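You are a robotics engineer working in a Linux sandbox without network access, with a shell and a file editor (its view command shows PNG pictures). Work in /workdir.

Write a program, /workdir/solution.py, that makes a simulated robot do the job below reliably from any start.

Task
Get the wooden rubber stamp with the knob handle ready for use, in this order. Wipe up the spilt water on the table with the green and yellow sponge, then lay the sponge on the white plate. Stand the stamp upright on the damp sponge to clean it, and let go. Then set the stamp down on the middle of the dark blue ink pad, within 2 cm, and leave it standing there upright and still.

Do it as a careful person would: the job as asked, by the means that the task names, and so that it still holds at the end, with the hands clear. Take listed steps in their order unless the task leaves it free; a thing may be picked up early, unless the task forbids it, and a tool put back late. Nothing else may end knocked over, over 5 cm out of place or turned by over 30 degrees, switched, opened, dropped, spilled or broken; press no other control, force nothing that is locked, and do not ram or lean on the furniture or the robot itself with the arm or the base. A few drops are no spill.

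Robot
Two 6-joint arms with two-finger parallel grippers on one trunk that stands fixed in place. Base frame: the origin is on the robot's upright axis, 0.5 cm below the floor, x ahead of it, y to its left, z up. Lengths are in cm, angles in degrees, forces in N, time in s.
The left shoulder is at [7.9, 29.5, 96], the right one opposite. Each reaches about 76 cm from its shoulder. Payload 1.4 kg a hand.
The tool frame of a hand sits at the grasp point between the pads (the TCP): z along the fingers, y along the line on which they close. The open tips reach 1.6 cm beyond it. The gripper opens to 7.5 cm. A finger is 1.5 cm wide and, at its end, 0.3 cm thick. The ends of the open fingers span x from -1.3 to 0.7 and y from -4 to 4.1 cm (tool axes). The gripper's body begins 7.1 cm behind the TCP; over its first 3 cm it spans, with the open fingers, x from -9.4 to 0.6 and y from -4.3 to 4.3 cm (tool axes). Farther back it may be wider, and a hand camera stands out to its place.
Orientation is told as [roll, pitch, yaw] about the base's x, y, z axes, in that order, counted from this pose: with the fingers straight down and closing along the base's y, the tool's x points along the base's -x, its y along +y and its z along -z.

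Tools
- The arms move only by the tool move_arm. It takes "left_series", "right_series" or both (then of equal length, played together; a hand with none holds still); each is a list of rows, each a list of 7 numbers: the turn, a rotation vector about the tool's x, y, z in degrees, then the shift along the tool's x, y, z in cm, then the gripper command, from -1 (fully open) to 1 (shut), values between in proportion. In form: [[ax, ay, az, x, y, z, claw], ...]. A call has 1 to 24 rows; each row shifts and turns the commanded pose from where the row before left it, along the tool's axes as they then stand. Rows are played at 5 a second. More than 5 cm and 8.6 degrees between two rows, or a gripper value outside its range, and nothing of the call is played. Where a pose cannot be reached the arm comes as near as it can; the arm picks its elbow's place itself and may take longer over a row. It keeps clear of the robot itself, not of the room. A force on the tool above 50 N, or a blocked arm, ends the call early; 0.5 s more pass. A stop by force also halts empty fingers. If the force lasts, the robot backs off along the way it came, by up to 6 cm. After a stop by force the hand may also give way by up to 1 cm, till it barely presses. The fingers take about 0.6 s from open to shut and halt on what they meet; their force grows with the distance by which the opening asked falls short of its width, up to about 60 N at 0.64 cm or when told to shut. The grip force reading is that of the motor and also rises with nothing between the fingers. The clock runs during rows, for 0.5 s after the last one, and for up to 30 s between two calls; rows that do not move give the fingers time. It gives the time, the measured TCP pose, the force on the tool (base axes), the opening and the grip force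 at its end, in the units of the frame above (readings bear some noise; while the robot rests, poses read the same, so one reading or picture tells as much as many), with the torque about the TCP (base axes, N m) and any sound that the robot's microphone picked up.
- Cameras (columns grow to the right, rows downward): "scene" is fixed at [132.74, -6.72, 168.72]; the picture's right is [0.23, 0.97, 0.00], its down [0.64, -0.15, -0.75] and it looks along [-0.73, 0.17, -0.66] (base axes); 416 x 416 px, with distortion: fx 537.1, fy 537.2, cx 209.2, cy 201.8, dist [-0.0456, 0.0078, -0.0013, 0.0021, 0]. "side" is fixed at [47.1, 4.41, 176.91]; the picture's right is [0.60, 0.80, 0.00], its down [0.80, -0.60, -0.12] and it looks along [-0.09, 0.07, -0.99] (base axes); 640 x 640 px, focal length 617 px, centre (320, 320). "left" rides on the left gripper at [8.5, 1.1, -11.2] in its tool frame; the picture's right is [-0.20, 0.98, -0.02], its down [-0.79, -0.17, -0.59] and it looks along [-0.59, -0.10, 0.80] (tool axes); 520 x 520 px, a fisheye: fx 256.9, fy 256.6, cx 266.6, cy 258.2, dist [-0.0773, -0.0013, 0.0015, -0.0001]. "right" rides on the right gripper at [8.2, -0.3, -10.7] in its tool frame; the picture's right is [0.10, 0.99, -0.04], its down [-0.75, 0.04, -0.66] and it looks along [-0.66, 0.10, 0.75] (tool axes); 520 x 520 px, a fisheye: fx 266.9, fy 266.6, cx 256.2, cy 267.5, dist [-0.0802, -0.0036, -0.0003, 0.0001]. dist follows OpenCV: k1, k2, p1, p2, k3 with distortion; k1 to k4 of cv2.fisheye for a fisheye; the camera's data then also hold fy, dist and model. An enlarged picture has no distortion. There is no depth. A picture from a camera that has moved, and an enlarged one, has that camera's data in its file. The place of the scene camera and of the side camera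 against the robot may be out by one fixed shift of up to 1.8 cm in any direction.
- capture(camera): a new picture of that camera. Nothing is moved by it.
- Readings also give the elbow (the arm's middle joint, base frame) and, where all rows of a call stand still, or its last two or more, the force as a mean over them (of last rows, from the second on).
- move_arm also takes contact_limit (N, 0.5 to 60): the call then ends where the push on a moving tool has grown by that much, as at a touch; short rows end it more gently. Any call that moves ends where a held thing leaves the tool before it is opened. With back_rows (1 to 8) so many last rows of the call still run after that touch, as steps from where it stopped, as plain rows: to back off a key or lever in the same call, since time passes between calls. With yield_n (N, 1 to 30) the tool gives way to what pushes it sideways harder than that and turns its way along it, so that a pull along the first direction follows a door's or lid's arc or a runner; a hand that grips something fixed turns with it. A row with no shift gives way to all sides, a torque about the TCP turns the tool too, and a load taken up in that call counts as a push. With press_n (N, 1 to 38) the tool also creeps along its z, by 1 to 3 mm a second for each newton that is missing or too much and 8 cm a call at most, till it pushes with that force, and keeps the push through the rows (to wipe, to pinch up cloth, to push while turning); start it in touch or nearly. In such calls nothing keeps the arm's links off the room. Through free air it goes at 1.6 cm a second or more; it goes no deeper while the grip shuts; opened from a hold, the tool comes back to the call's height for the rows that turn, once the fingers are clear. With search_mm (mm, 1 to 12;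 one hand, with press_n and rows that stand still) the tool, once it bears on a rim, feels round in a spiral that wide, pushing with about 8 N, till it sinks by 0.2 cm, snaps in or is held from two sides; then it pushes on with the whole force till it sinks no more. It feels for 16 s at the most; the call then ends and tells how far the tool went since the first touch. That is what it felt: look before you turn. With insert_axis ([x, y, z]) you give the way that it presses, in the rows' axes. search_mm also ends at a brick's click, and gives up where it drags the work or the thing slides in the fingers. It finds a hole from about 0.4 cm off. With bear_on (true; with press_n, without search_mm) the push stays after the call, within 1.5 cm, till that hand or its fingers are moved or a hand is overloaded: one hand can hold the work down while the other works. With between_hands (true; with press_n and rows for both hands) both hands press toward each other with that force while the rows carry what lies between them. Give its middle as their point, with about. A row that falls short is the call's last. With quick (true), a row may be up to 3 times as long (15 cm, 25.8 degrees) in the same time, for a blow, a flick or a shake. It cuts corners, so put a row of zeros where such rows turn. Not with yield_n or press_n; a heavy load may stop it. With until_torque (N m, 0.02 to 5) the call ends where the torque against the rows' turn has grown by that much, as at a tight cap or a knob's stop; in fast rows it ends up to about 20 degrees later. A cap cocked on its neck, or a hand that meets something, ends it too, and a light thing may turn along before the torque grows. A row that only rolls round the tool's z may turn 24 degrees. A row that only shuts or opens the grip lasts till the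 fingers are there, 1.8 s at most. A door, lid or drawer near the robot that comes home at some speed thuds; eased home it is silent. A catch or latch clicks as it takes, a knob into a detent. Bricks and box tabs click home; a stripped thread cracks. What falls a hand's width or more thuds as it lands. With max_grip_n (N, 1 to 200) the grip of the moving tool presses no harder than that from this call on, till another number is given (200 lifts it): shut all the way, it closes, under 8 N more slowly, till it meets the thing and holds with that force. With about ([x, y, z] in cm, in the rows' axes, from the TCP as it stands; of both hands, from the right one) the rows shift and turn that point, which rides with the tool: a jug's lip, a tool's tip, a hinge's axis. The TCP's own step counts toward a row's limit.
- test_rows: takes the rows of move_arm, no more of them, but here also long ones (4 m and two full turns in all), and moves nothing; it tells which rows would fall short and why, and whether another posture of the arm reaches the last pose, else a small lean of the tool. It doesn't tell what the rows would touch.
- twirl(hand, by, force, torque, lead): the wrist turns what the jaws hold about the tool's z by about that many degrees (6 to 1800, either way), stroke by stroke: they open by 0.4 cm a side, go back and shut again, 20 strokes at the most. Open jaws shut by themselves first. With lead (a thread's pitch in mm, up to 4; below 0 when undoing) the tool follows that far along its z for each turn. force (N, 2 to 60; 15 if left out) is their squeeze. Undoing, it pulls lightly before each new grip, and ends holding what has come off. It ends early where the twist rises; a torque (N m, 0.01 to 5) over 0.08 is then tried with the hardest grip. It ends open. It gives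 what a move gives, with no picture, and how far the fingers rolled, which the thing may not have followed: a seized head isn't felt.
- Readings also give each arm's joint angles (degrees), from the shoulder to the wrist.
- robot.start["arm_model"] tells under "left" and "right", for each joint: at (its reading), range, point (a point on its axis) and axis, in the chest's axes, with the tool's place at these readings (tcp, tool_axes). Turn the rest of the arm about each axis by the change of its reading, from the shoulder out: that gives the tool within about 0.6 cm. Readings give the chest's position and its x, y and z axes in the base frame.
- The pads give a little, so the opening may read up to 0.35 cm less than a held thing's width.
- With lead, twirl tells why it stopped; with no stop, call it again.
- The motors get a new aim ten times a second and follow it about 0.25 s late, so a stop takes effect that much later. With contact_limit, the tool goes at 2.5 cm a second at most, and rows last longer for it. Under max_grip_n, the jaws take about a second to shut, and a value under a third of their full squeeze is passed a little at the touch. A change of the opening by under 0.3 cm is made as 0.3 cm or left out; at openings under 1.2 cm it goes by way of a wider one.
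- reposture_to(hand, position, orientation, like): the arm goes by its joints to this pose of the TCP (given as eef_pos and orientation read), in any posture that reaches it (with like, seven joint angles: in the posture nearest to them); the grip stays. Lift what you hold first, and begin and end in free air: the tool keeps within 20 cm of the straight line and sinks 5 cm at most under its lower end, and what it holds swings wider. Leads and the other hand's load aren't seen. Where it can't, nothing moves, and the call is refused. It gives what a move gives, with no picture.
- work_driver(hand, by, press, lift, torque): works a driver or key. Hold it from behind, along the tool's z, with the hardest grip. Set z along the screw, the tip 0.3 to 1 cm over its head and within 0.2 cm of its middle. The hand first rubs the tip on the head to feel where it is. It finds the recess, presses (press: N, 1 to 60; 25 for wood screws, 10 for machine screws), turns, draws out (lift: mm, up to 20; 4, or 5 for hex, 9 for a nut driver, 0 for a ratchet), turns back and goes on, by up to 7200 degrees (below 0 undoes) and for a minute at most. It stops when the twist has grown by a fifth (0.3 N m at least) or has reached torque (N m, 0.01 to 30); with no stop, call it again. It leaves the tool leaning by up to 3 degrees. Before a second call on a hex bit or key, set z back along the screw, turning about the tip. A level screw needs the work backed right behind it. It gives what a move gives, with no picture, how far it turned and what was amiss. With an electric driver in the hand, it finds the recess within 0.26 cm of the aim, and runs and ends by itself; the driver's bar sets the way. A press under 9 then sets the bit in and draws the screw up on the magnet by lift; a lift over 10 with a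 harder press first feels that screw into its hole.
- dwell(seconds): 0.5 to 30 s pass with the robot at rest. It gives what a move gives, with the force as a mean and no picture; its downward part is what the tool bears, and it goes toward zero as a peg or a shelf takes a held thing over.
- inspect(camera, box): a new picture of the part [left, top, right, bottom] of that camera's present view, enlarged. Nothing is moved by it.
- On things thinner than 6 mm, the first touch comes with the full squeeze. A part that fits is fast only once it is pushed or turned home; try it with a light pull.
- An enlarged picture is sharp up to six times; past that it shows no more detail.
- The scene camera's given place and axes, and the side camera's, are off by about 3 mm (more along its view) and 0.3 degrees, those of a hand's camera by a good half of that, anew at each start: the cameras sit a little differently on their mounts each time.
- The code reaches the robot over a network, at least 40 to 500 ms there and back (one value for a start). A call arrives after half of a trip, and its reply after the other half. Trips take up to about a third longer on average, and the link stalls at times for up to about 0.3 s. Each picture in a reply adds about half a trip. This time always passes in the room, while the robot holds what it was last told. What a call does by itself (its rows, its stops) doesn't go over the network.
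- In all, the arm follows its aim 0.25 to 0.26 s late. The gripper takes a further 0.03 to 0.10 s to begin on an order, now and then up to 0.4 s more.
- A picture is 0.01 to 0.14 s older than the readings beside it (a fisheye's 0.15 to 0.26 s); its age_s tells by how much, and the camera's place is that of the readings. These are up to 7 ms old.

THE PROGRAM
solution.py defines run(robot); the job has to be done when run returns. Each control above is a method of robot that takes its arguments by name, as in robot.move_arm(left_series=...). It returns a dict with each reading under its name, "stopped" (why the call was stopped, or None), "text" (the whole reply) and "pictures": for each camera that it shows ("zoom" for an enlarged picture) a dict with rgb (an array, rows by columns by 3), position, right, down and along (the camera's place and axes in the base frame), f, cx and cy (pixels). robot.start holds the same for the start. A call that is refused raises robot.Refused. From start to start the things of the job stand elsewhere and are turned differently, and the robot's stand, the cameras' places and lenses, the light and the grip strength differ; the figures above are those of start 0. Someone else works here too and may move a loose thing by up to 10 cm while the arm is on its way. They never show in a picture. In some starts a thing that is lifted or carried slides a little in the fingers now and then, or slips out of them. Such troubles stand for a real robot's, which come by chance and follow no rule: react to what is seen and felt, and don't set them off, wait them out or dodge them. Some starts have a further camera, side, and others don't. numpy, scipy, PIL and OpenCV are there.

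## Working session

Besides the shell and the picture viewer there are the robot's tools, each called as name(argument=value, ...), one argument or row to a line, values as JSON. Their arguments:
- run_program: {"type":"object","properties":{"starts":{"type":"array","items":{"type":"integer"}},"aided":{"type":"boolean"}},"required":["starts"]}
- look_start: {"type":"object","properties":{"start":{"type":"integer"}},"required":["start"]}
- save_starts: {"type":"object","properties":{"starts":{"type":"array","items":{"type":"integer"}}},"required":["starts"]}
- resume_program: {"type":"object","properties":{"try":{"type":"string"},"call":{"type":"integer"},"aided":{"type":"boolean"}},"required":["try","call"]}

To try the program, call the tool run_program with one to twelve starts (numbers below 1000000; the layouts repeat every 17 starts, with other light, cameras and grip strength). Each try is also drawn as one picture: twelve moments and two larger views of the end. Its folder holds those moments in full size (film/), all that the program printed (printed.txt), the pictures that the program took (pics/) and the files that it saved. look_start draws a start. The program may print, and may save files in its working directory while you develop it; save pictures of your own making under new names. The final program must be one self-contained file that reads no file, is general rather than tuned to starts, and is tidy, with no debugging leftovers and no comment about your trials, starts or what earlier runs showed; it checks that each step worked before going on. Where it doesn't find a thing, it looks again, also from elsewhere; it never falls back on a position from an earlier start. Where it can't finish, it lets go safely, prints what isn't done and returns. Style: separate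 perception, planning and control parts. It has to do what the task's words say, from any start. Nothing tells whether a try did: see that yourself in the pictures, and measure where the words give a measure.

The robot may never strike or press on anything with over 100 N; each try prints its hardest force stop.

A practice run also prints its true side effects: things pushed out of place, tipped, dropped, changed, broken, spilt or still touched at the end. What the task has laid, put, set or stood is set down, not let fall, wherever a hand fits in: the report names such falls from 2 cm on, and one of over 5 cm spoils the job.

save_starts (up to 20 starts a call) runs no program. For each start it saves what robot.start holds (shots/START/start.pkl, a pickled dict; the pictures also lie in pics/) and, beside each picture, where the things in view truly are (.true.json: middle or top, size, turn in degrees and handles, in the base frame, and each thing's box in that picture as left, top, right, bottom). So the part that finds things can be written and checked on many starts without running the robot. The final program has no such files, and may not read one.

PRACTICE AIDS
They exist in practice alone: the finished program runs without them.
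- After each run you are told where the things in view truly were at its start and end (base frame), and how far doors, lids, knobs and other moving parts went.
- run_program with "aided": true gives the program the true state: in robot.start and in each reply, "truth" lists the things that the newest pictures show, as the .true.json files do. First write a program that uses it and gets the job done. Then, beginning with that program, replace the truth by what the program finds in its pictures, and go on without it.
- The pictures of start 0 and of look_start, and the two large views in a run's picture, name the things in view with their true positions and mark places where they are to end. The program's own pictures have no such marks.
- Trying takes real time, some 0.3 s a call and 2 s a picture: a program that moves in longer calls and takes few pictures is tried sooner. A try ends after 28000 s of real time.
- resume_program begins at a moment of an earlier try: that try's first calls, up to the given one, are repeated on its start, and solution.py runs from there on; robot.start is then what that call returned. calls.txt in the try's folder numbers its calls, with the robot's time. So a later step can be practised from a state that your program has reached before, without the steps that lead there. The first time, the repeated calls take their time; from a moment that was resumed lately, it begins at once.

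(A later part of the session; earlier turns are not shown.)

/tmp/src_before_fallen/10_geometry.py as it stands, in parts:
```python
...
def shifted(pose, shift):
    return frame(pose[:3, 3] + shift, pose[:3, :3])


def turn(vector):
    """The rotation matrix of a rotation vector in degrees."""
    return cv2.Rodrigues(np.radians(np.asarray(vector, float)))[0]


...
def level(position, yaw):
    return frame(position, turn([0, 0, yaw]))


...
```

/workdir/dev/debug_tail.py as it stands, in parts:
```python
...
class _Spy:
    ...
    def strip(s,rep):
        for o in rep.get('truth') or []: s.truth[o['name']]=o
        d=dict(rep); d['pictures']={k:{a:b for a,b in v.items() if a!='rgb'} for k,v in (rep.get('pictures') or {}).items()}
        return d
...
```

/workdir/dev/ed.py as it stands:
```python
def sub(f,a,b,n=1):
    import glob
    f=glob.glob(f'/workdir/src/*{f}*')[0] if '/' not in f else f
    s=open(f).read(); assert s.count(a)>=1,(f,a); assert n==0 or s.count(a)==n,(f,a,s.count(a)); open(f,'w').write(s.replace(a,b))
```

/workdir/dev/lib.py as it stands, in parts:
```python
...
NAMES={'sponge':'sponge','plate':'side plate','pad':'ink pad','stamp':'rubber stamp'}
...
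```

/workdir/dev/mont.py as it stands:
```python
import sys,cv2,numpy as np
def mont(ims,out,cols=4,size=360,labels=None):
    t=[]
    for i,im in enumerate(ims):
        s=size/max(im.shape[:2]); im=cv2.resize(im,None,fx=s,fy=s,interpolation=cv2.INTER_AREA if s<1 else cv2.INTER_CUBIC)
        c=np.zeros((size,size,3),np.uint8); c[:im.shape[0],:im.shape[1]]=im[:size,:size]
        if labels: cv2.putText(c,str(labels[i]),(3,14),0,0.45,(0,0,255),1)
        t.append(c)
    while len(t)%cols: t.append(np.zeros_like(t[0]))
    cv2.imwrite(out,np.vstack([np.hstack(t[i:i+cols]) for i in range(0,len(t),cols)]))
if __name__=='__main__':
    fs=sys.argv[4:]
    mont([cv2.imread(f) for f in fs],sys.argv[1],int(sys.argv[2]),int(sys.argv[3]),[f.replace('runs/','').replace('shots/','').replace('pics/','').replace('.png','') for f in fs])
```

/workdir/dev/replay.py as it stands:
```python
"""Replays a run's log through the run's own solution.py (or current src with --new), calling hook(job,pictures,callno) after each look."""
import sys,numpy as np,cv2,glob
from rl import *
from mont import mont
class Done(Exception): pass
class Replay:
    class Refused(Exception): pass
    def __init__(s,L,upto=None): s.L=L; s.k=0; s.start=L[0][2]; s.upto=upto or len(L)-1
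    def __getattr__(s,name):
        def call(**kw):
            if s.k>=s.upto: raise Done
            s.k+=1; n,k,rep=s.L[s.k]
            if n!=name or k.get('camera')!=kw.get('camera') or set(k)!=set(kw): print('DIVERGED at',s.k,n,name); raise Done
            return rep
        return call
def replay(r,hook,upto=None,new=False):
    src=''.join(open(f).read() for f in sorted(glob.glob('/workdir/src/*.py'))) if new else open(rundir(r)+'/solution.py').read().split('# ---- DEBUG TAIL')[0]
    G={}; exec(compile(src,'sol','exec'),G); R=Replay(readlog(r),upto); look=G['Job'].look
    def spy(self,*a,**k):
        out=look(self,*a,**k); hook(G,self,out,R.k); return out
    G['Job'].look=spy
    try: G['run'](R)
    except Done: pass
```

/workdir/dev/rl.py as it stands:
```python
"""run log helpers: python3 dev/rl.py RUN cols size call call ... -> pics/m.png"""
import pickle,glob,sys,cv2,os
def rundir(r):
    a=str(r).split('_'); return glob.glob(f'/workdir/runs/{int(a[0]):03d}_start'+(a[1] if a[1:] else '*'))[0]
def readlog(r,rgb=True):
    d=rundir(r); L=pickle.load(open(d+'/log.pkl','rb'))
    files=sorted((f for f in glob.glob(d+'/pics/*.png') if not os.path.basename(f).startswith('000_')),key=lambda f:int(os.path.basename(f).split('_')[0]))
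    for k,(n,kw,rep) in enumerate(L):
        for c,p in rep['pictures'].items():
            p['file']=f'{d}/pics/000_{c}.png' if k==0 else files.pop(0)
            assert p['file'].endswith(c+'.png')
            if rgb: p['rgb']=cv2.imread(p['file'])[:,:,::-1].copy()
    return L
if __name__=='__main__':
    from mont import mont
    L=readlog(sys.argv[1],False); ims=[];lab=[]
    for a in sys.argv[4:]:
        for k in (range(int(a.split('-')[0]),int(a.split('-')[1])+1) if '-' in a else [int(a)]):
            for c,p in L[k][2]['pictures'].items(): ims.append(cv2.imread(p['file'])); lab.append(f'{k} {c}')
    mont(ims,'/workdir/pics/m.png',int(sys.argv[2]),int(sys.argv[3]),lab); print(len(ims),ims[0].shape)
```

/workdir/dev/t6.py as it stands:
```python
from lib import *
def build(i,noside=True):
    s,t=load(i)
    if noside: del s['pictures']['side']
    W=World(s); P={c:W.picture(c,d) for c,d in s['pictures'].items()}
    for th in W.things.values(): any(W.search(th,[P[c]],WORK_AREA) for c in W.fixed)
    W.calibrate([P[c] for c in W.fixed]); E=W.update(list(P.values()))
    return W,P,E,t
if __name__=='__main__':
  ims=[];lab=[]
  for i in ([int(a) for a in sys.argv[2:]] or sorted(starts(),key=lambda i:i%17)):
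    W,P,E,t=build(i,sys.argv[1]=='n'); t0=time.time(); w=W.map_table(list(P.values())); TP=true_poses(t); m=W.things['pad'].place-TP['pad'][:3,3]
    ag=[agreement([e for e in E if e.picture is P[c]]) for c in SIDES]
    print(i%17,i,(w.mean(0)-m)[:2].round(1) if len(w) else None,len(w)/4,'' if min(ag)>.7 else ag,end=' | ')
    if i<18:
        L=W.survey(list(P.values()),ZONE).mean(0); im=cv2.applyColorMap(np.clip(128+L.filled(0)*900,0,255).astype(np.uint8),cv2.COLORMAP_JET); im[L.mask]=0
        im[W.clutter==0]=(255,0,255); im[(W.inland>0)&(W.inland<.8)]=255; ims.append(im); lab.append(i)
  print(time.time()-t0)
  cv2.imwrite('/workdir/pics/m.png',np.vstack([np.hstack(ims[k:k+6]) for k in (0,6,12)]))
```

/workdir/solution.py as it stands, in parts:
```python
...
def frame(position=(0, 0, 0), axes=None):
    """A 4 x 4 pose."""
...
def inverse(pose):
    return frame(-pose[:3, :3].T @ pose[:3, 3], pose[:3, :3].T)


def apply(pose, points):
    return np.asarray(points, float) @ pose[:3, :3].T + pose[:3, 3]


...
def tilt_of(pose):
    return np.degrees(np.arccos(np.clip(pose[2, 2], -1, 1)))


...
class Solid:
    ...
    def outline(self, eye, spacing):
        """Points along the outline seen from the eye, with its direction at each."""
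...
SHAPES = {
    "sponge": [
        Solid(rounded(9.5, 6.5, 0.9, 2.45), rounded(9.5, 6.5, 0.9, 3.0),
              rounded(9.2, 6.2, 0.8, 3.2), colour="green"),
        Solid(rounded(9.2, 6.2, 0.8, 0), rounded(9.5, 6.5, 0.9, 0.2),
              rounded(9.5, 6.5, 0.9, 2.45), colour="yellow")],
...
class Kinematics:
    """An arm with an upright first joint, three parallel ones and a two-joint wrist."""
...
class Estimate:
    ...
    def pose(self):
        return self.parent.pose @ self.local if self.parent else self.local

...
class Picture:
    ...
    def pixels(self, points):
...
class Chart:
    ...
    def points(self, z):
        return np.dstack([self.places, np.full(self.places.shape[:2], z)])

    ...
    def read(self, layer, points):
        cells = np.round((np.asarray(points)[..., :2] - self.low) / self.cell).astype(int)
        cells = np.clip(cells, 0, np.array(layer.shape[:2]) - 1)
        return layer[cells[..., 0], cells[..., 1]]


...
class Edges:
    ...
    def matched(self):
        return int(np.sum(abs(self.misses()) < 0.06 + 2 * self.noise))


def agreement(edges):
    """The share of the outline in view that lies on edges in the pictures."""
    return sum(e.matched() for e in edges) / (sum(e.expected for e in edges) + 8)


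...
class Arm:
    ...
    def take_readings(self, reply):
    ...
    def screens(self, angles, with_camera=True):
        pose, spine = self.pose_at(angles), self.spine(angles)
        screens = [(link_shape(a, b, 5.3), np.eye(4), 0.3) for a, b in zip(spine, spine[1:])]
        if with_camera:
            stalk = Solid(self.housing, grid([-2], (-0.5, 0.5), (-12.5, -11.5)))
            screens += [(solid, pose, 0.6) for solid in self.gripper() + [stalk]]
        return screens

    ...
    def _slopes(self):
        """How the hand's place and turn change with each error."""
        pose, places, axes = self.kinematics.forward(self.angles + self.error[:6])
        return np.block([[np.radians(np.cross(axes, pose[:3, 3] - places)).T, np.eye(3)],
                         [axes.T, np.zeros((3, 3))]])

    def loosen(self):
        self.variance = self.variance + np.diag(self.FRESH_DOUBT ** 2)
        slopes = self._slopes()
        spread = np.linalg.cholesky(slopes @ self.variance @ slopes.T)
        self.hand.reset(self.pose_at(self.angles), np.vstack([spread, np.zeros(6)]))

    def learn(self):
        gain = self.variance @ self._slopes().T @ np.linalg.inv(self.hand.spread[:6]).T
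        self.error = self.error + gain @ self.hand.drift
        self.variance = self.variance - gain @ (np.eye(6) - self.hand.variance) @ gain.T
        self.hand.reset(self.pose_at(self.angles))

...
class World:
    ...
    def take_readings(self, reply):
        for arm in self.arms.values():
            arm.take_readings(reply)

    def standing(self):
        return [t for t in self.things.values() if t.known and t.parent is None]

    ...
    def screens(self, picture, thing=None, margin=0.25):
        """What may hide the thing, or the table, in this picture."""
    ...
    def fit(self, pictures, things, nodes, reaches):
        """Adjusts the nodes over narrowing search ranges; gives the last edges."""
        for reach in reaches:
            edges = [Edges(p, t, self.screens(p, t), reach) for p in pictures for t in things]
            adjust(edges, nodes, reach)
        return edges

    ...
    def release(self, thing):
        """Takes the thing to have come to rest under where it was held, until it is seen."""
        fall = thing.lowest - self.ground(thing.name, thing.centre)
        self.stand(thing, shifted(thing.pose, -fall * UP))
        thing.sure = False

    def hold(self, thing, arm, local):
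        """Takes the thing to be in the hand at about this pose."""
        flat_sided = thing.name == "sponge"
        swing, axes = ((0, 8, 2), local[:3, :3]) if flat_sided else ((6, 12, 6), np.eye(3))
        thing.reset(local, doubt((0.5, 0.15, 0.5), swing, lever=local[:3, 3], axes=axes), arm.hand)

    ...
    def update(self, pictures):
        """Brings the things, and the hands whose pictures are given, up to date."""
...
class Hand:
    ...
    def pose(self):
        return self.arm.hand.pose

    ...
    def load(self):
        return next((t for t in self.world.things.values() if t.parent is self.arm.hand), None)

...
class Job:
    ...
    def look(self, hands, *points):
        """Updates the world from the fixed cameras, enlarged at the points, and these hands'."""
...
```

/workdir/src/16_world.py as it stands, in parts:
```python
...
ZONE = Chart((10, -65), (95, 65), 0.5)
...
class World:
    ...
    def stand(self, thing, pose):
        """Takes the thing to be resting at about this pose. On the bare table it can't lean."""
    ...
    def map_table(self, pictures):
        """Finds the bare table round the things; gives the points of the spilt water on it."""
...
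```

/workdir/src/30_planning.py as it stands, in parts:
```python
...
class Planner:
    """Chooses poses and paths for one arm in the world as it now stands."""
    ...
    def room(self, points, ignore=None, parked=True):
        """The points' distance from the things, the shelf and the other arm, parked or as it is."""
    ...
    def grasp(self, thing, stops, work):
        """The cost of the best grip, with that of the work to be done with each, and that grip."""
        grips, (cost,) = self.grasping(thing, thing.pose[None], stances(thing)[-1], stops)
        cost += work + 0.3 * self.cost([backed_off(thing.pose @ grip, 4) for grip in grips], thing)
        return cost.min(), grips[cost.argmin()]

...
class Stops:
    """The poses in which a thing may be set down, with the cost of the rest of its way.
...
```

View /workdir/pics/m.png

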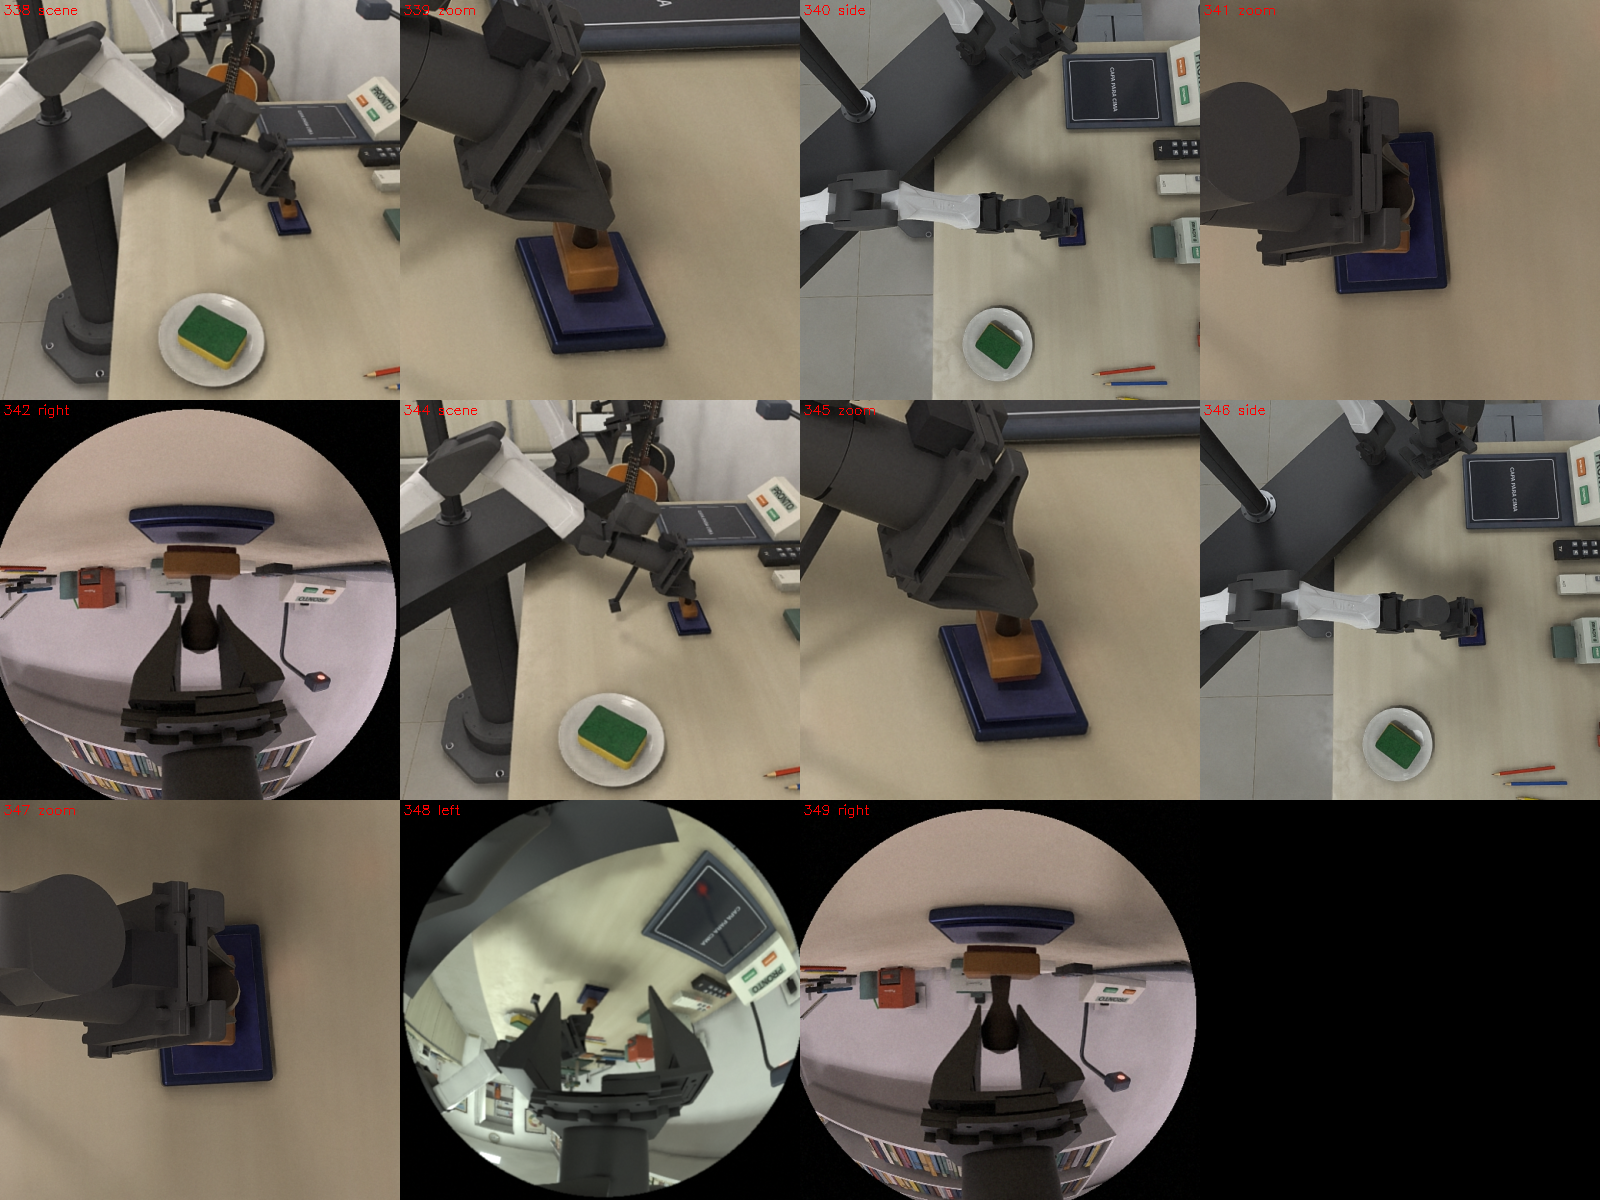

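```bash
cd /workdir/dev && cat > ov.py <<'EOF'
"""python3 ov.py RUN look look.. : overlay of the model after those looks"""
import sys,io,contextlib
from replay import *
np.set_printoptions(precision=2,suppress=True,linewidth=200)
r=sys.argv[1]; ks=list(map(int,sys.argv[2:])); src=open(rundir(r)+'/solution.py').read()
G={}; exec(compile(src,'sol','exec'),G); L=readlog(r); R=Replay(L,max(ks)); upd=G['World'].update; ims=[];lab=[];out=[]
def spy(W,pics):
    before={s:a.hand.pose.copy() for s,a in W.arms.items()}
    upd(W,pics)
    for s,a in W.arms.items():
        g=G['gap'](before[s],a.hand.pose)
        if g[0]>0 and R.k>min(ks)-40: out.append(f'{R.k} {s} corr {a.hand.place-before[s][:3,3]} {g[1]:.1f} err {a.error}')
    if R.k in ks:
        for p in pics:
            if p.camera.parent is None and p.dist.any() or (p.camera.parent is None and p.rgb.shape[0]==640 and p.focal[0]<700): continue
            im=cv2.resize(np.uint8(p.rgb[...,::-1]),None,fx=2,fy=2); s=''
            for t in W.things.values():
                e=G['Edges'](p,t,W.screens(p,t),.3); s+=f' {t.name[:3]}{e.matched()}/{e.expected}'
                for part in t.parts:
                    m,_=part.outline(G['apply'](G['inverse'](t.pose),p.eye),.15)
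                    for q in p.pixels(G['apply'](t.pose,m*t.scale)):
                        if abs(q).max()<2000: cv2.circle(im,tuple(np.int32(q*2+1).tolist()),1,(0,255,0),-1)
            if p.fisheye: im=im[150:850,170:870]
            ims.append(im); lab.append(f'{R.k}{s}')
G['World'].update=spy
with contextlib.redirect_stdout(io.StringIO()):
    try: G['_run'](G['_Spy'](R))
    except Done: pass
print(*out,sep='\n'); mont(ims,'/workdir/pics/m.png',3,480,lab)
EOF
python3 ov.py 16_14 334 342
```

```text
295 left corr [0.13 0.2  0.14] 0.5 err [-0.94  0.36 -0.54  4.72  0.89 -1.71  0.22  0.1  -0.68]
306 left corr [ 0.51 -0.31  0.35] 1.8 err [-1.17  0.48 -0.58  3.86 -0.71 -2.23  0.26  0.05 -0.41]
306 right corr [0.39 0.09 0.45] 1.3 err [-0.68 -0.03  0.01 -2.8  -1.2   1.64 -2.3   0.18  0.17]
313 right corr [0.35 0.05 0.27] 0.3 err [-0.69 -0.24 -0.37 -2.44 -1.01  1.83 -2.07  0.23  0.16]
319 right corr [ 0.07 -0.02  0.15] 0.2 err [-0.67 -0.32 -0.5  -2.09 -0.89  1.84 -1.97  0.23  0.22]
334 right corr [-0.01  0.12  0.03] 0.2 err [-0.61 -0.31 -0.56 -1.96 -0.97  1.97 -1.95  0.29  0.21]
342 right corr [ 0.29 -0.08  0.17] 0.5 err [-0.79 -0.35 -0.59 -2.29 -0.93  2.06 -1.87  0.31  0.21]
```

View /workdir/pics/m.png

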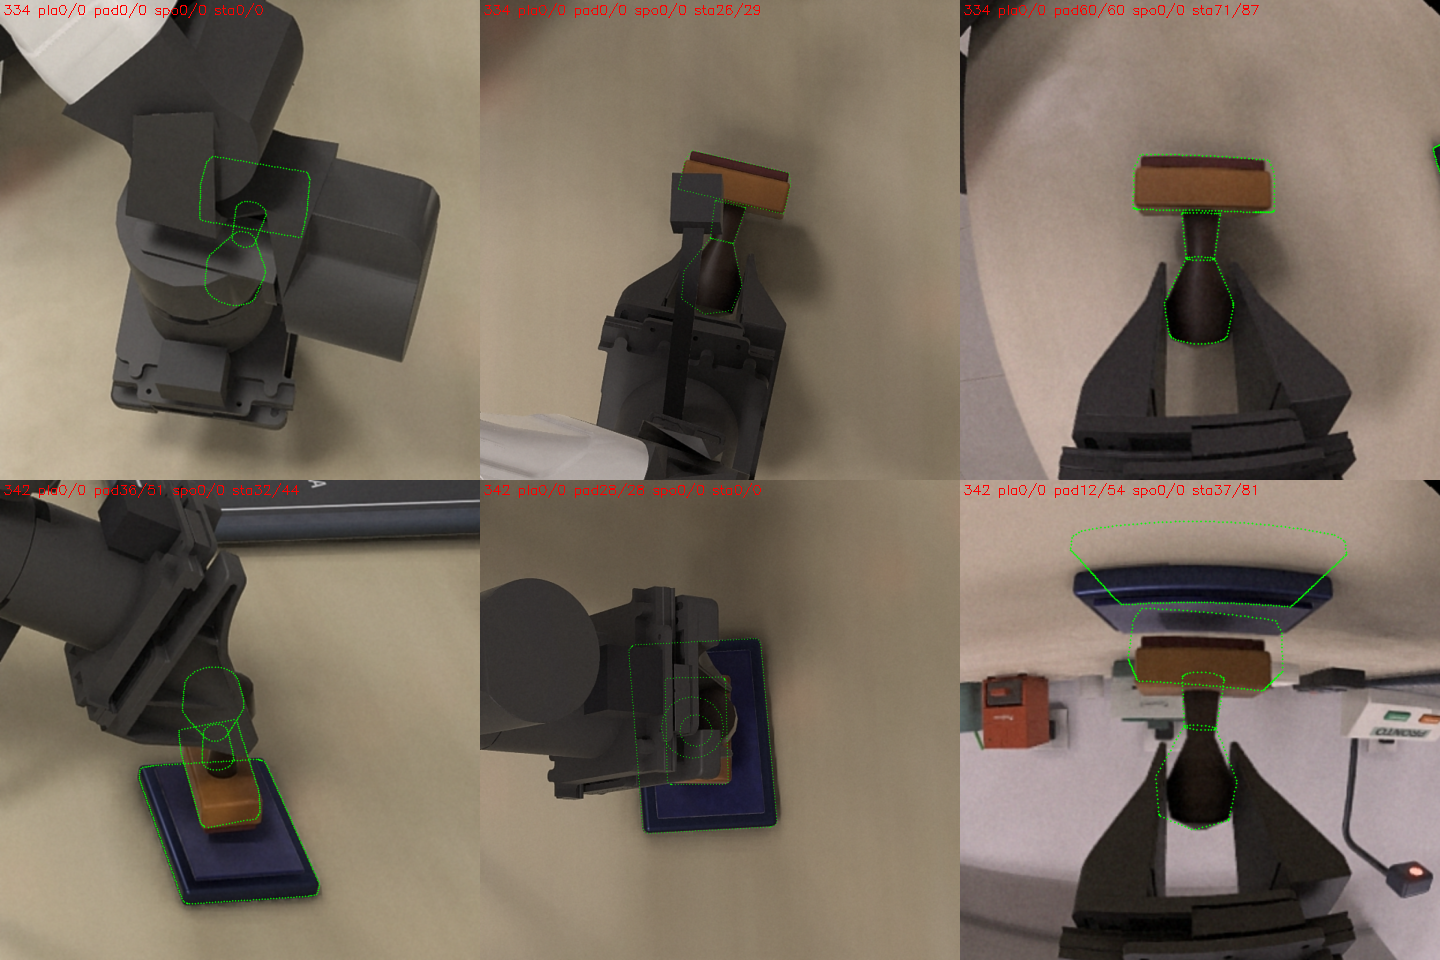

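```bash
cd /workdir/dev && cat > t25.py <<'EOF'
import sys,io,contextlib,pickle
from replay import *
from multiprocessing import Pool
def f(r):
    src=open(rundir(r)+'/solution.py').read()
    G={}; exec(compile(src,'sol','exec'),G); L=readlog(r); R=Replay(L); upd=G['World'].update; out=[]
    def spy(W,pics):
        before={s:a.hand.pose.copy() for s,a in W.arms.items()}
        upd(W,pics)
        for s,a in W.arms.items():
            P=[p for p in pics if p.camera is a.camera]
            if P:
                E=W.fit(P,W.standing(),[],(.3,)); T=a.hand.pose; o=G['unit']((T[:3,3]-a.kinematics.base)*[1,1,0])
                out.append(dict(r=r,k=R.k,s=s,q=a.angles,err=a.error.copy(),corr=G['gap'](before[s],T),ag=G['agreement'](E),ex=sum(e.expected for e in E),lean=np.degrees(np.arcsin(T[:3,2]@o)),T=T,read=a.read_pose,load=[t.name for t in W.things.values() if t.parent is a.hand]))
    G['World'].update=spy
    with contextlib.redirect_stdout(io.StringIO()):
        try: G['_run'](G['_Spy'](R))
        except Done: pass
    return out
if __name__=='__main__':
    D=Pool(2).map(f,sys.argv[1:]); pickle.dump(D,open('/tmp/t25.pkl','wb'))
    for o in D:
        print(o[0]['r'],' '.join(f"{d['k']}{d['s'][0]}:ag{d['ag']:.2f}/{d['ex']},c{d['corr'][0]:.1f},{d['corr'][1]:.0f}deg,lean{d['lean']:.0f}" for d in o[2:] if (d['ag']<.65 and d['ex']>30) or d['corr'][1]>2.5))
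EOF
OMP_NUM_THREADS=1 python3 t25.py 16_14 16_7 16_1 16_3 16_12 16_5 16_8 16_11
python3 - <<'EOF'
import pickle,numpy as np
np.set_printoptions(precision=1,suppress=True,linewidth=200)
D=pickle.load(open('/tmp/t25.pkl','rb'))
for d in D[0]:
    if d['s']=='right' and d['k']>200: print(d['k'],round(d['lean']),d['q'].round(),d['err'],round(d['ag'],2),d['ex'])
EOF
```

```text
16_14 150l:ag0.63/129,c0.1,0deg,lean20 206l:ag0.59/125,c0.1,0deg,lean20 278l:ag0.60/110,c0.3,0deg,lean35 285l:ag0.40/67,c0.3,1deg,lean36 295l:ag0.39/66,c0.3,1deg,lean33 342r:ag0.17/52,c0.4,1deg,lean67 349l:ag0.58/117,c0.1,0deg,lean21 349r:ag0.07/46,c0.3,0deg,lean67 380r:ag0.59/43,c0.2,0deg,lean61
16_7 
16_1 78r:ag0.44/82,c0.4,1deg,lean28 87r:ag0.51/69,c0.4,0deg,lean26 99r:ag0.62/89,c0.1,0deg,lean27 104r:ag0.65/89,c0.1,0deg,lean27 118r:ag0.64/120,c0.0,0deg,lean28 161r:ag0.37/59,c0.3,0deg,lean52 170l:ag0.60/168,c0.1,0deg,lean20 239l:ag0.10/100,c0.8,1deg,lean62 245l:ag0.28/108,c0.5,1deg,lean63 250l:ag0.39/54,c0.3,1deg,lean64 257l:ag0.20/43,c0.1,0deg,lean65
16_3 76r:ag0.59/41,c0.3,0deg,lean26 126l:ag0.63/211,c0.2,0deg,lean60 135l:ag0.39/104,c0.1,0deg,lean59 220l:ag0.49/145,c0.5,1deg,lean62 227l:ag0.40/132,c0.1,0deg,lean65
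16_12 44r:ag0.54/46,c0.1,0deg,lean39 133r:ag0.64/121,c0.0,0deg,lean39 151l:ag0.64/254,c0.1,0deg,lean55 160l:ag0.38/148,c0.2,0deg,lean54
16_5 66r:ag0.65/120,c0.4,0deg,lean28 121l:ag0.60/215,c0.7,0deg,lean59 155l:ag0.40/85,c0.3,1deg,lean58 231l:ag0.64/225,c0.2,0deg,lean46 237l:ag0.58/185,c0.2,0deg,lean46 251l:ag0.36/165,c0.2,0deg,lean46
16_8 45l:ag0.59/46,c0.2,0deg,lean-1 50l:ag0.64/50,c0.1,1deg,lean1 59l:ag0.65/46,c0.1,0deg,lean1 100l:ag0.64/51,c0.0,0deg,lean0 111l:ag0.59/31,c0.1,0deg,lean1 224l:ag0.51/79,c0.2,0deg,lean44 243l:ag0.57/183,c0.1,0deg,lean38 252l:ag0.38/100,c0.2,0deg,lean36 324l:ag0.60/118,c0.2,0deg,lean47
16_11 79l:ag0.33/62,c0.2,1deg,lean-1 88l:ag0.35/60,c0.3,1deg,lean1
206 20 [-13. -36. 125.  74.  81. -29.] [-0.4 -0.4  0.2 -3.  -1.2  1.9 -2.4 -0.  -0. ] 0.87 279
213 59 [ 13.  30. 100.  -6.  94.  -0.] [-0.4 -0.1  0.2 -2.6 -1.2  1.7 -2.4  0.  -0.1] 0.95 222
219 59 [ 13.  36.  98. -12.  94.  -0.] [-0.4 -0.   0.3 -2.5 -1.2  1.8 -2.4 -0.  -0.1] 0.93 220
233 57 [13. 39. 94. -9. 94. -0.] [-0.3 -0.   0.3 -2.4 -1.3  1.8 -2.3  0.  -0.1] 0.88 112
242 60 [43. 50. 66.  6. 94. -0.] [-0.5 -0.1  0.4 -2.  -0.6  1.8 -2.2  0.1 -0. ] 0.93 103
306 21 [-14. -37. 126.  74.  80. -29.] [-0.7 -0.   0.  -2.8 -1.2  1.6 -2.3  0.2  0.2] 0.94 280
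313 5 [24. 51. 70. 66. 62. 78.] [-0.7 -0.2 -0.3 -2.4 -1.   1.8 -2.1  0.2  0.2] 0.88 166
319 5 [25. 54. 75. 58. 62. 80.] [-0.7 -0.3 -0.5 -2.1 -0.9  1.8 -2.   0.2  0.2] 0.82 166
334 4 [26. 55. 76. 58. 61. 81.] [-0.6 -0.3 -0.6 -1.9 -1.   1.9 -1.9  0.3  0.2] 0.88 60
342 67 [ 44.  57.  76. -17.  92.  -2.] [-0.9 -0.3 -0.6 -2.3 -0.9  2.1 -1.8  0.3  0.2] 0.17 52
349 67 [ 44.  57.  76. -17.  93.  -2.] [-0.8 -0.1 -0.7 -2.9 -0.7  1.9 -1.8  0.5 -0. ] 0.07 46
356 38 [ 44.  30. 110.   4.  90. -10.] [-0.8 -0.5  0.7 -2.  -1.1  1.7 -2.   0.2 -0. ] 0.79 49
364 38 [ 44.  27. 109.   8.  90. -10.] [-0.8 -0.8  0.9 -2.2 -1.4  1.7 -2.   0.   0. ] 0.83 67
371 57 [44. 60. 62.  2. 95. -1.] [-0.7 -0.5  1.1 -2.5 -1.6  1.8 -2.   0.   0. ] 0.85 46
380 61 [44. 62. 64. -5. 95. -1.] [-0.6 -0.4  1.2 -2.7 -1.6  1.7 -2.1 -0.  -0. ] 0.59 43
392 21 [-13. -37. 125.  74.  81. -28.] [-0.7 -0.1  0.7 -3.4 -1.5  1.4 -2.3 -0.   0.2] 0.93 180
399 21 [-13. -37. 125.  74.  81. -28.] [-0.7 -0.1  0.6 -3.3 -1.4  1.4 -2.3  0.1  0.2] 0.93 180
```

```bash
cd /workdir/dev && sed -i 's/if p.camera.parent is None and p.dist.any() or/if (os.environ.get("H") and not p.fisheye) or p.camera.parent is None and p.dist.any() or/; s/^import sys,io/import os,sys,io/; s/if p.fisheye: im=im\[150:850,170:870\]/if p.fisheye: im=im[40:1000,40:1000]/; s#/workdir/pics/m.png.,3#/workdir/pics/m'"'"'+os.environ.get("H","")+".png",min(3,len(ims))#' ov.py && export OMP_NUM_THREADS=1; (H=a python3 ov.py 16_1 78 239 245 >/dev/null & H=b python3 ov.py 16_3 135 220 227 > /dev/null; wait); python3 -c "
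import cv2,numpy as np
cv2.imwrite('../pics/m.png',np.vstack([cv2.imread(f'../pics/m{x}.png') for x in 'ab']))"
```

```text
(no output)
```

View /workdir/pics/m.png

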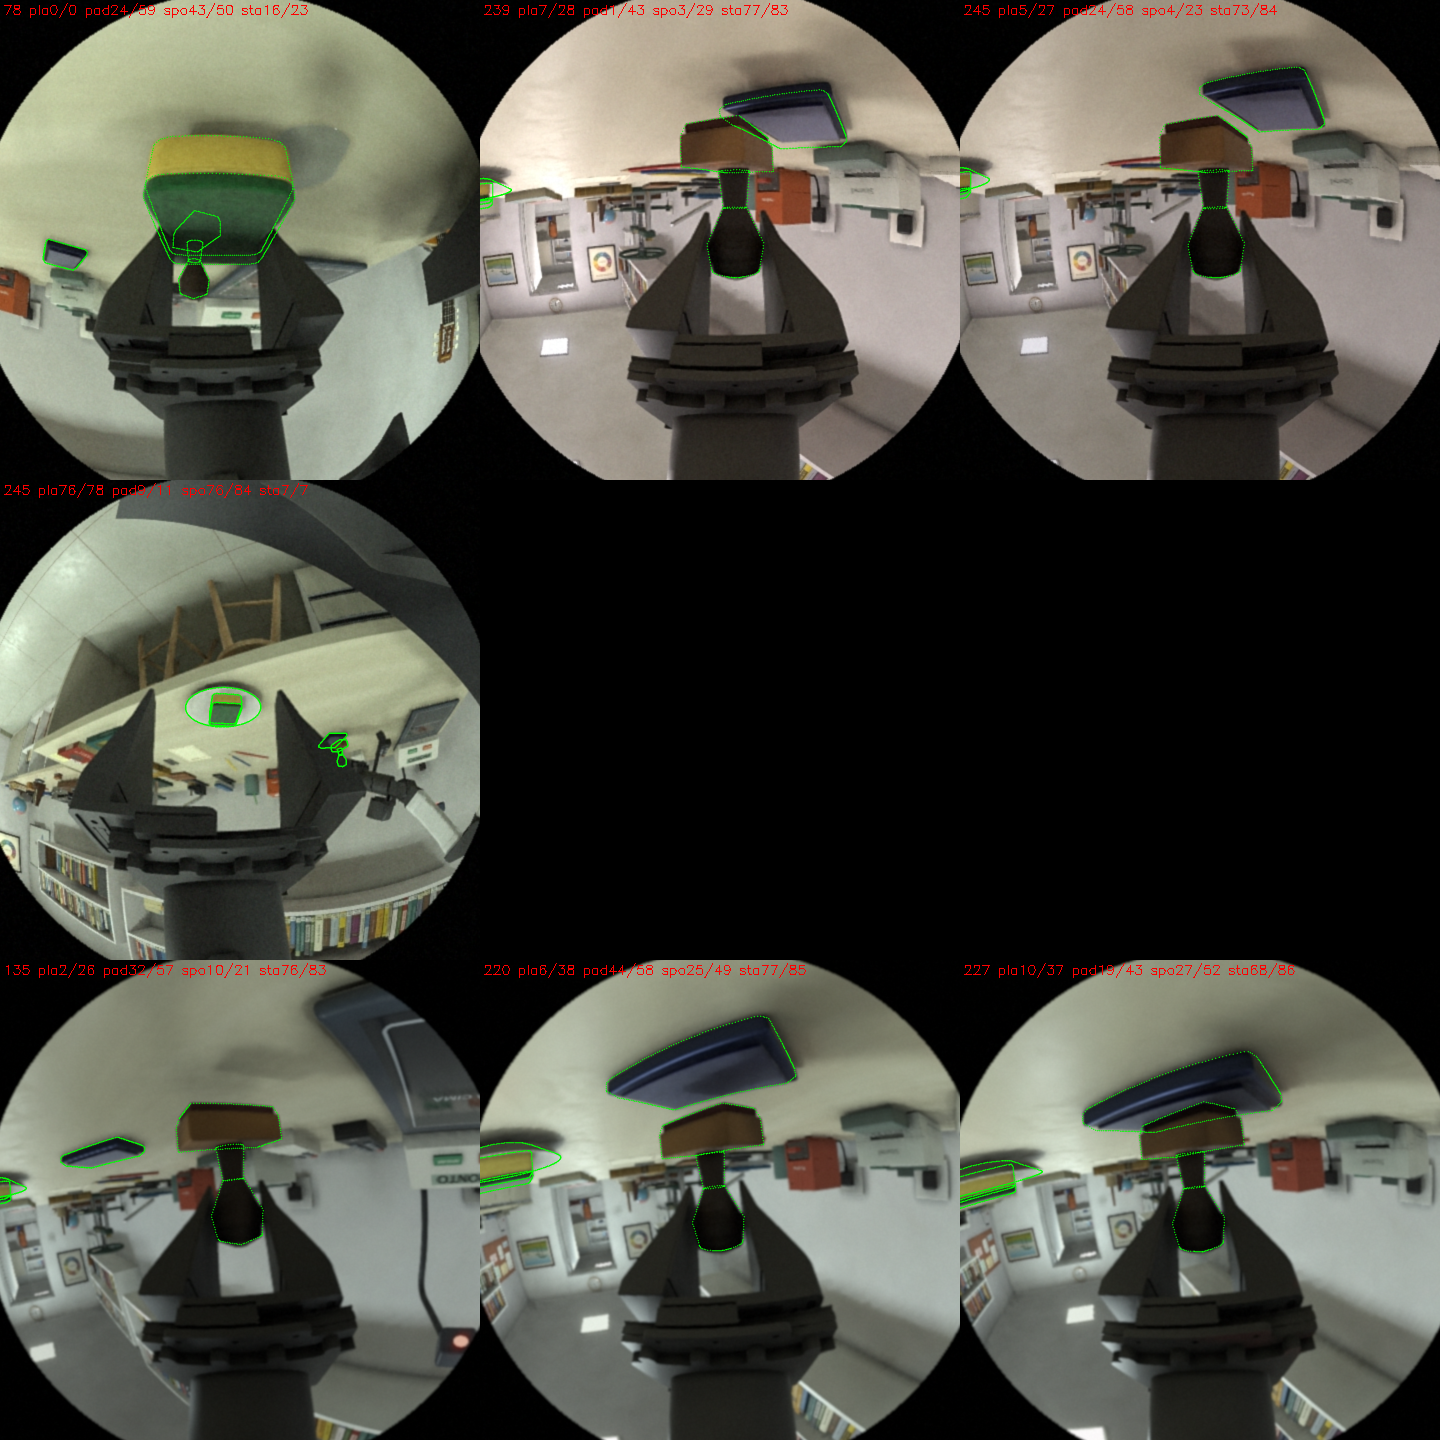

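```bash
cd /workdir/dev && cp -r ../src /tmp/src_016 && python3 - <<'EOF'
from ed import sub
sub('world','''        self.take_readings(start)
        mount =''','''        self.take_readings(start)
        self.learnt_at = self.angles
        mount =''')
sub('world','''    def loosen(self):
        self.variance = self.variance + np.diag(self.FRESH_DOUBT ** 2)
''','''    def loosen(self):
        """Frees the hand's pose for fitting; the more so, the more the posture has changed."""
        change = abs(self.angles - self.learnt_at).max()
        self.variance = self.variance + (0.8 + change / 50) * np.diag(self.FRESH_DOUBT ** 2)
''')
sub('world','''    def learn(self):
''','''    def learn(self):
        """Puts the hand's fitted pose down to the errors."""
        self.learnt_at = self.angles
''')
sub('world','''
    @property
    def calibrated(self):
        slopes = self._slopes()[3:]
        return np.trace(slopes @ self.variance @ slopes.T) < 2.0
''','')
sub('world','''        reaches = (1.0, 0.5, 0.3) if arm.calibrated else (3, 2, 1, 0.5, 0.3)
        arm.loosen()
        hand, trials = arm.hand, [(0, np.zeros(6))]
        for swing in [(0, 0, 0), *product((-1.2, 1.2), repeat=3)]:
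''','''        arm.loosen()
        hand, trials = arm.hand, [(0, np.zeros(6))]
        swings = [(0, 0, 0), *product((-1.2, 1.2), repeat=3)]
        for swing, reaches in product(swings, [(1, 0.5, 0.3), (3, 2, 1, 0.5, 0.3)]):
''')
sub('control','''        if hand.lag > 0.8:
''','''        if hand.feels_load and hand.lag > 0.8:
''')
EOF
cat > t26.py <<'EOF'
"""shadow world with the NEW perception along a logged run"""
import sys,io,contextlib,pickle,copy,os,time
from replay import *
import lib
from multiprocessing import Pool
np.set_printoptions(precision=2,suppress=True,linewidth=200)
exec(os.environ.get('X',''))
def f(r):
    src=open(rundir(r)+'/solution.py').read()
    G={}; exec(compile(src,'sol','exec'),G); L=readlog(r); R=Replay(L); O=G['World']; upd=O.update; out=[]; sh={}
    def conv(W):
        W.cover={}; W2=copy.deepcopy(W); W2.__class__=lib.World
        for a in W2.arms.values(): a.__class__=lib.Arm; a.learnt_at=a.angles; a.kinematics=lib.Kinematics(L[0][2]['arm_model'][a.side],lib.frame(L[0][2]["chest position"], np.transpose(L[0][2]["chest axes"])))
        for a in W2.things.values(): a.__class__=lib.Thing; a.parts=lib.SHAPES[a.name]
        return W2
    def stats(W,pics):
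        o={}
        for s,a in W.arms.items():
            P=[p for p in pics if p.camera is a.camera]
            if P: E=W.fit(P,W.standing(),[],(.3,)); o['hand']=o.get('hand',0)+sum(e.matched() for e in E)
        for n,t in W.things.items():
            tr=S.truth.get(lib.NAMES[n]); c=lib.apply(t.pose,lib.UP*t.points[:,2].max()/2*t.scale)
            o[n]=dict(c=c,held=bool(t.parent),sure=t.sure,ag=lib.agreement(W.fit(pics,[t],[],(.3,))),e=c-tr['centre'] if tr else np.zeros(3),tilt=lib.tilt_of(t.pose),tt=tr.get('tilt') if tr else None)
        return o
    def spy(W,pics):
        if 'W' not in sh: sh['W']=conv(W)
        N=sh['W']; N.clutter=W.clutter; P=[]
        for p in pics:
            q=copy.copy(p); q.__class__=lib.Picture; q.camera=N.cameras[[k for k,c in W.cameras.items() if c is p.camera][0]]; P.append(q)
        sh['in']=1; t0=time.process_time(); upd(W,pics); t1=time.process_time(); sh['in']=0; N.update(P); out.append((R.k,stats(W,pics),stats(N,P),t1-t0,time.process_time()-t1))
    def mirror(name,g):
        old=getattr(O,name)
        def m(W,*a):
            if 'W' in sh and not sh['in']: g(sh['W'],*a)
            old(W,*a)
        setattr(O,name,m)
    mirror('take_readings',lambda N,rep:N.take_readings(rep))
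    mirror('hold',lambda N,t,a,l:N.hold(N.things[t.name],N.arms[a.side],lib.inverse(N.arms[a.side].hand.pose)@N.things[t.name].pose))
    mirror('release',lambda N,t:N.release(N.things[t.name]))
    O.update=spy
    with contextlib.redirect_stdout(io.StringIO()):
        S=G['_Spy'](R)
        try: G['_run'](S)
        except Done: pass
    return r,out
if __name__=='__main__':
    D=Pool(2).map(f,sys.argv[1:],1); pickle.dump(D,open('/tmp/t26.pkl','wb')); A={}
    for r,out in D:
        ev=[]
        for k,a,b,ta,tb in out:
            for n in lib.NAMES:
                for w,x,x0 in (('old',a,out[1][1]),('new',b,out[1][2])):
                    off=np.median([x0[m]['e'] for m in lib.NAMES],0); A.setdefault((n,x[n]['held'],w),[]).append((np.linalg.norm(x[n]['e']-off),x[n]['ag']))
                if np.linalg.norm(a[n]['c']-b[n]['c'])>.4 or abs(a[n]['tilt']-b[n]['tilt'])>4 or a[n]['sure']!=b[n]['sure']:
                    ev.append(f"{k}{n[:3]}{'*'*a[n]['held']} e{A[n,a[n]['held'],'old'][-1][0]:.1f}>{A[n,a[n]['held'],'new'][-1][0]:.1f} ag{a[n]['ag']:.2f}>{b[n]['ag']:.2f} t{a[n]['tilt']:.0f}>{b[n]['tilt']:.0f}/{a[n]['tt']}"+'' *b[n]['sure']+' UNSURE'*(not b[n]['sure']))
        print(r,'hand',sum(o[1]['hand'] for o in out),sum(o[2]['hand'] for o in out),f'cpu {sum(o[3] for o in out):.0f} {sum(o[4] for o in out):.0f}',' | '.join(ev))
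    for k,v in sorted(A.items()): v=np.array(v); print(k,'err',np.percentile(v[:,0],[50,90,100]),'ag',np.percentile(v[:,1],[5,50]))
EOF
OMP_NUM_THREADS=1 python3 t26.py 16_14 16_7 16_1 16_3 16_12 16_5 16_8 16_11
```

```text
16_14 hand 6835 6879 cpu 37 42 342sta* e1.0>0.1 ag0.58>0.91 t14>5/6 | 349sta* e1.1>0.1 ag0.72>0.95 t28>6/6
16_7 hand 9548 9549 cpu 25 32 
16_1 hand 7615 7630 cpu 19 29 
16_3 hand 6507 6478 cpu 28 36 146sta e0.2>0.7 ag0.84>0.71 t51>61/51
16_12 hand 7220 7224 cpu 19 28 
16_5 hand 6724 6726 cpu 22 29 
16_8 hand 8818 8828 cpu 23 34 
16_11 hand 8117 8127 cpu 18 22 
('pad', False, 'new') err [0.08 0.16 0.24] ag [0.67 0.88]
('pad', False, 'old') err [0.08 0.16 0.24] ag [0.67 0.88]
('plate', False, 'new') err [0.12 0.22 0.24] ag [0.79 0.92]
('plate', False, 'old') err [0.12 0.22 0.24] ag [0.79 0.92]
('sponge', False, 'new') err [0.1  0.21 0.35] ag [0.74 0.91]
('sponge', False, 'old') err [0.1  0.21 0.33] ag [0.74 0.91]
('sponge', True, 'new') err [0.16 0.26 0.56] ag [0.69 0.8 ]
('sponge', True, 'old') err [0.17 0.26 0.55] ag [0.69 0.8 ]
('stamp', False, 'new') err [0.08 0.17 0.8 ] ag [0.84 0.93]
('stamp', False, 'old') err [0.08 0.17 0.8 ] ag [0.85 0.94]
('stamp', True, 'new') err [0.14 0.28 0.59] ag [0.81 0.91]
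('stamp', True, 'old') err [0.15 0.35 1.14] ag [0.8  0.91]
```

```bash
cd /workdir/dev && cat > t27.py <<'EOF'
"""share of random moves (<=10 cm) of each thing for which a plan exists"""
from t6 import *
from multiprocessing import Pool
def f(i):
    W,P,E,t=build(i,False); water=W.map_table(list(P.values())); PL=[Planner(W,a) for a in W.arms.values()]; rng=np.random.default_rng(i); T=W.things; out=[]
    def can(thing,support):
        st=Stops(PL,thing,support); return min(p.grasp(thing,st,0)[0] for p in PL)
    for n in T:
        th=T[n]; home=th.pose; rad=np.linalg.norm(th.points[:,:2],axis=1).max(); k=0
        for a in rng.permutation(np.arange(0,360,45)+rng.uniform(0,45)):
            d=turn([0,0,a])@[rng.uniform(6,10),0,0]; c=home[:3,3]+d
            if not(PL[0].room(c,th)>rad+.5 and ZONE.read(W.clutter,c)>rad*.8): continue
            keep={m:x.pose for m,x in T.items()}; W.stand(th,shifted(home,d)); ok=[]
            if n in('sponge','plate'): ok.append(can(T['sponge'],T['plate']))
            if n!='sponge':
                W.stand(T['sponge'],level(T['plate'].top,20))
                if n!='pad': ok.append(can(T['stamp'],T['sponge']))
                if n!='stamp': W.stand(T['stamp'],level(T['sponge'].top,20)); ok.append(can(T['stamp'],T['pad']))
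            out.append((n,c[:2].round(),np.array(ok),min(np.linalg.norm((c-a.kinematics.base)[:2]) for a in W.arms.values())))
            for m,x in T.items(): W.stand(x,keep[m])
    return i,out
if __name__=='__main__':
    tot={}
    for i,out in Pool(2).imap(f,[int(a) for a in sys.argv[1:]] or range(17)):
        for o in out: tot.setdefault(o[0],[]).append(np.isfinite(o[2]).all())
        print(i,len(out),*[f'{n}{c}{ok} r{r:.0f};' for n,c,ok,r in out if not np.isfinite(ok).all()],flush=True)
    print({k:(sum(v),len(v)) for k,v in tot.items()})
EOF
OMP_NUM_THREADS=1 timeout 570 python3 t27.py
```

```text
0 27 plate[75.  1.][inf inf inf] r75; plate[70. -4.][  inf  5.06 10.95] r69; plate[71.  7.][ inf 3.21 3.02] r69;
1 28
2 31 pad[75.  4.][inf] r73; pad[79.  8.][inf] r76;
3 31
4 29 pad[76.  3.][inf] r75;
5 27
6 28
7 28 sponge[22. -5.][inf] r30;
8 25
9 29
10 23
11 25
12 27 sponge[21. 14.][inf] r22; sponge[22.  3.][inf] r32;
13 25 plate[73. -5.][ inf 6.04 3.33] r71; plate[ 74. -11.][ inf 5.34 2.97] r71;
14 15
15 26 stamp[78. -6.][inf] r76; stamp[74. -2.][inf] r73;
16 29
{'plate': (np.int64(103), 108), 'pad': (np.int64(110), 113), 'sponge': (np.int64(116), 119), 'stamp': (np.int64(111), 113)}
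```

```bash
cd /workdir && cat > build.sh <<'EOF'
#!/bin/sh
# ./build.sh [debug|drop]
cd /workdir
python3 -c "
import glob
open('solution.py','w').write('\n\n\n'.join(open(f).read().strip('\n') for f in sorted(glob.glob('src/*.py')))+'\n')"
if [ "$1" = debug ]; then cat dev/debug_tail.py >> solution.py; fi
if [ "$1" = drop ]; then sed s/^_DROPTEST=False/_DROPTEST=True/ dev/debug_tail.py >> solution.py; fi
python3 -m py_compile solution.py && rm -rf __pycache__
EOF
./build.sh && awk 'length>100{print FILENAME":"FNR": "$0}' src/*.py; python3 - <<'EOF'
import ast,re,collections
s=open('/workdir/solution.py').read(); t=ast.parse(s)
loads=collections.Counter(); defs=set()
for n in ast.walk(t):
    if isinstance(n,ast.Name): (loads.update([n.id]) if isinstance(n.ctx,ast.Load) else defs.add(n.id))
    if isinstance(n,ast.Attribute): (loads.update([n.attr]) if isinstance(n.ctx,ast.Load) else defs.add(n.attr))
    if isinstance(n,(ast.FunctionDef,ast.ClassDef)): defs.add(n.name)
print('unused',sorted(d for d in defs if not loads[d]))
top={n.name for n in t.body if isinstance(n,(ast.FunctionDef,ast.ClassDef))}
for f in ast.walk(t):
    if isinstance(f,ast.FunctionDef):
        st={n.id for n in ast.walk(f) if isinstance(n,ast.Name) and isinstance(n.ctx,ast.Store)}|{a.arg for a in f.args.args}
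        ld={n.id for n in ast.walk(f) if isinstance(n,ast.Name) and isinstance(n.ctx,ast.Load)}
        if st-ld-{'_','self'}: print(f.name,'unused local',st-ld)
        if st&top: print(f.name,'shadows',st&top)
print('nodoc',[f.name for f in ast.walk(t) if isinstance(f,ast.FunctionDef) and not ast.get_docstring(f) and f.end_lineno-f.lineno>5 and f.name!='__init__'])
EOF
python3 -m pyflakes solution.py 2>&1 | head -3; wc -l solution.py
```

```text
src/16_world.py:225:                 if abs(self.ground(thing.name, point) - height) > 0.01 or not ZONE.read(area, point):
src/16_world.py:227:                 for stance, yaw in product(stances, range(0, 180, 180 if thing.name == "plate" else 30)):
src/16_world.py:377:         among = cv2.fillConvexPoly(np.zeros(water.shape, np.uint8), cv2.convexHull(np.int32(corners)), 1)
src/30_planning.py:308:             return np.minimum(wanted, np.minimum(values[0] + 0.7 * steps, values[-1] + 0.7 * steps[::-1]))
src/40_control.py:395:                          for picture in [pictures[name]] + self.enlarge(name, pictures[name], places)])
unused ['_', 'run']
_search shadows {'level'}
guesses shadows {'stances'}
search shadows {'stances'}
nodoc ['run', 'pixels', 'take_readings', 'screens', 'robot_screens', 'survey', 'wipe']
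python3.13: No module named pyflakes
1884 solution.py
```

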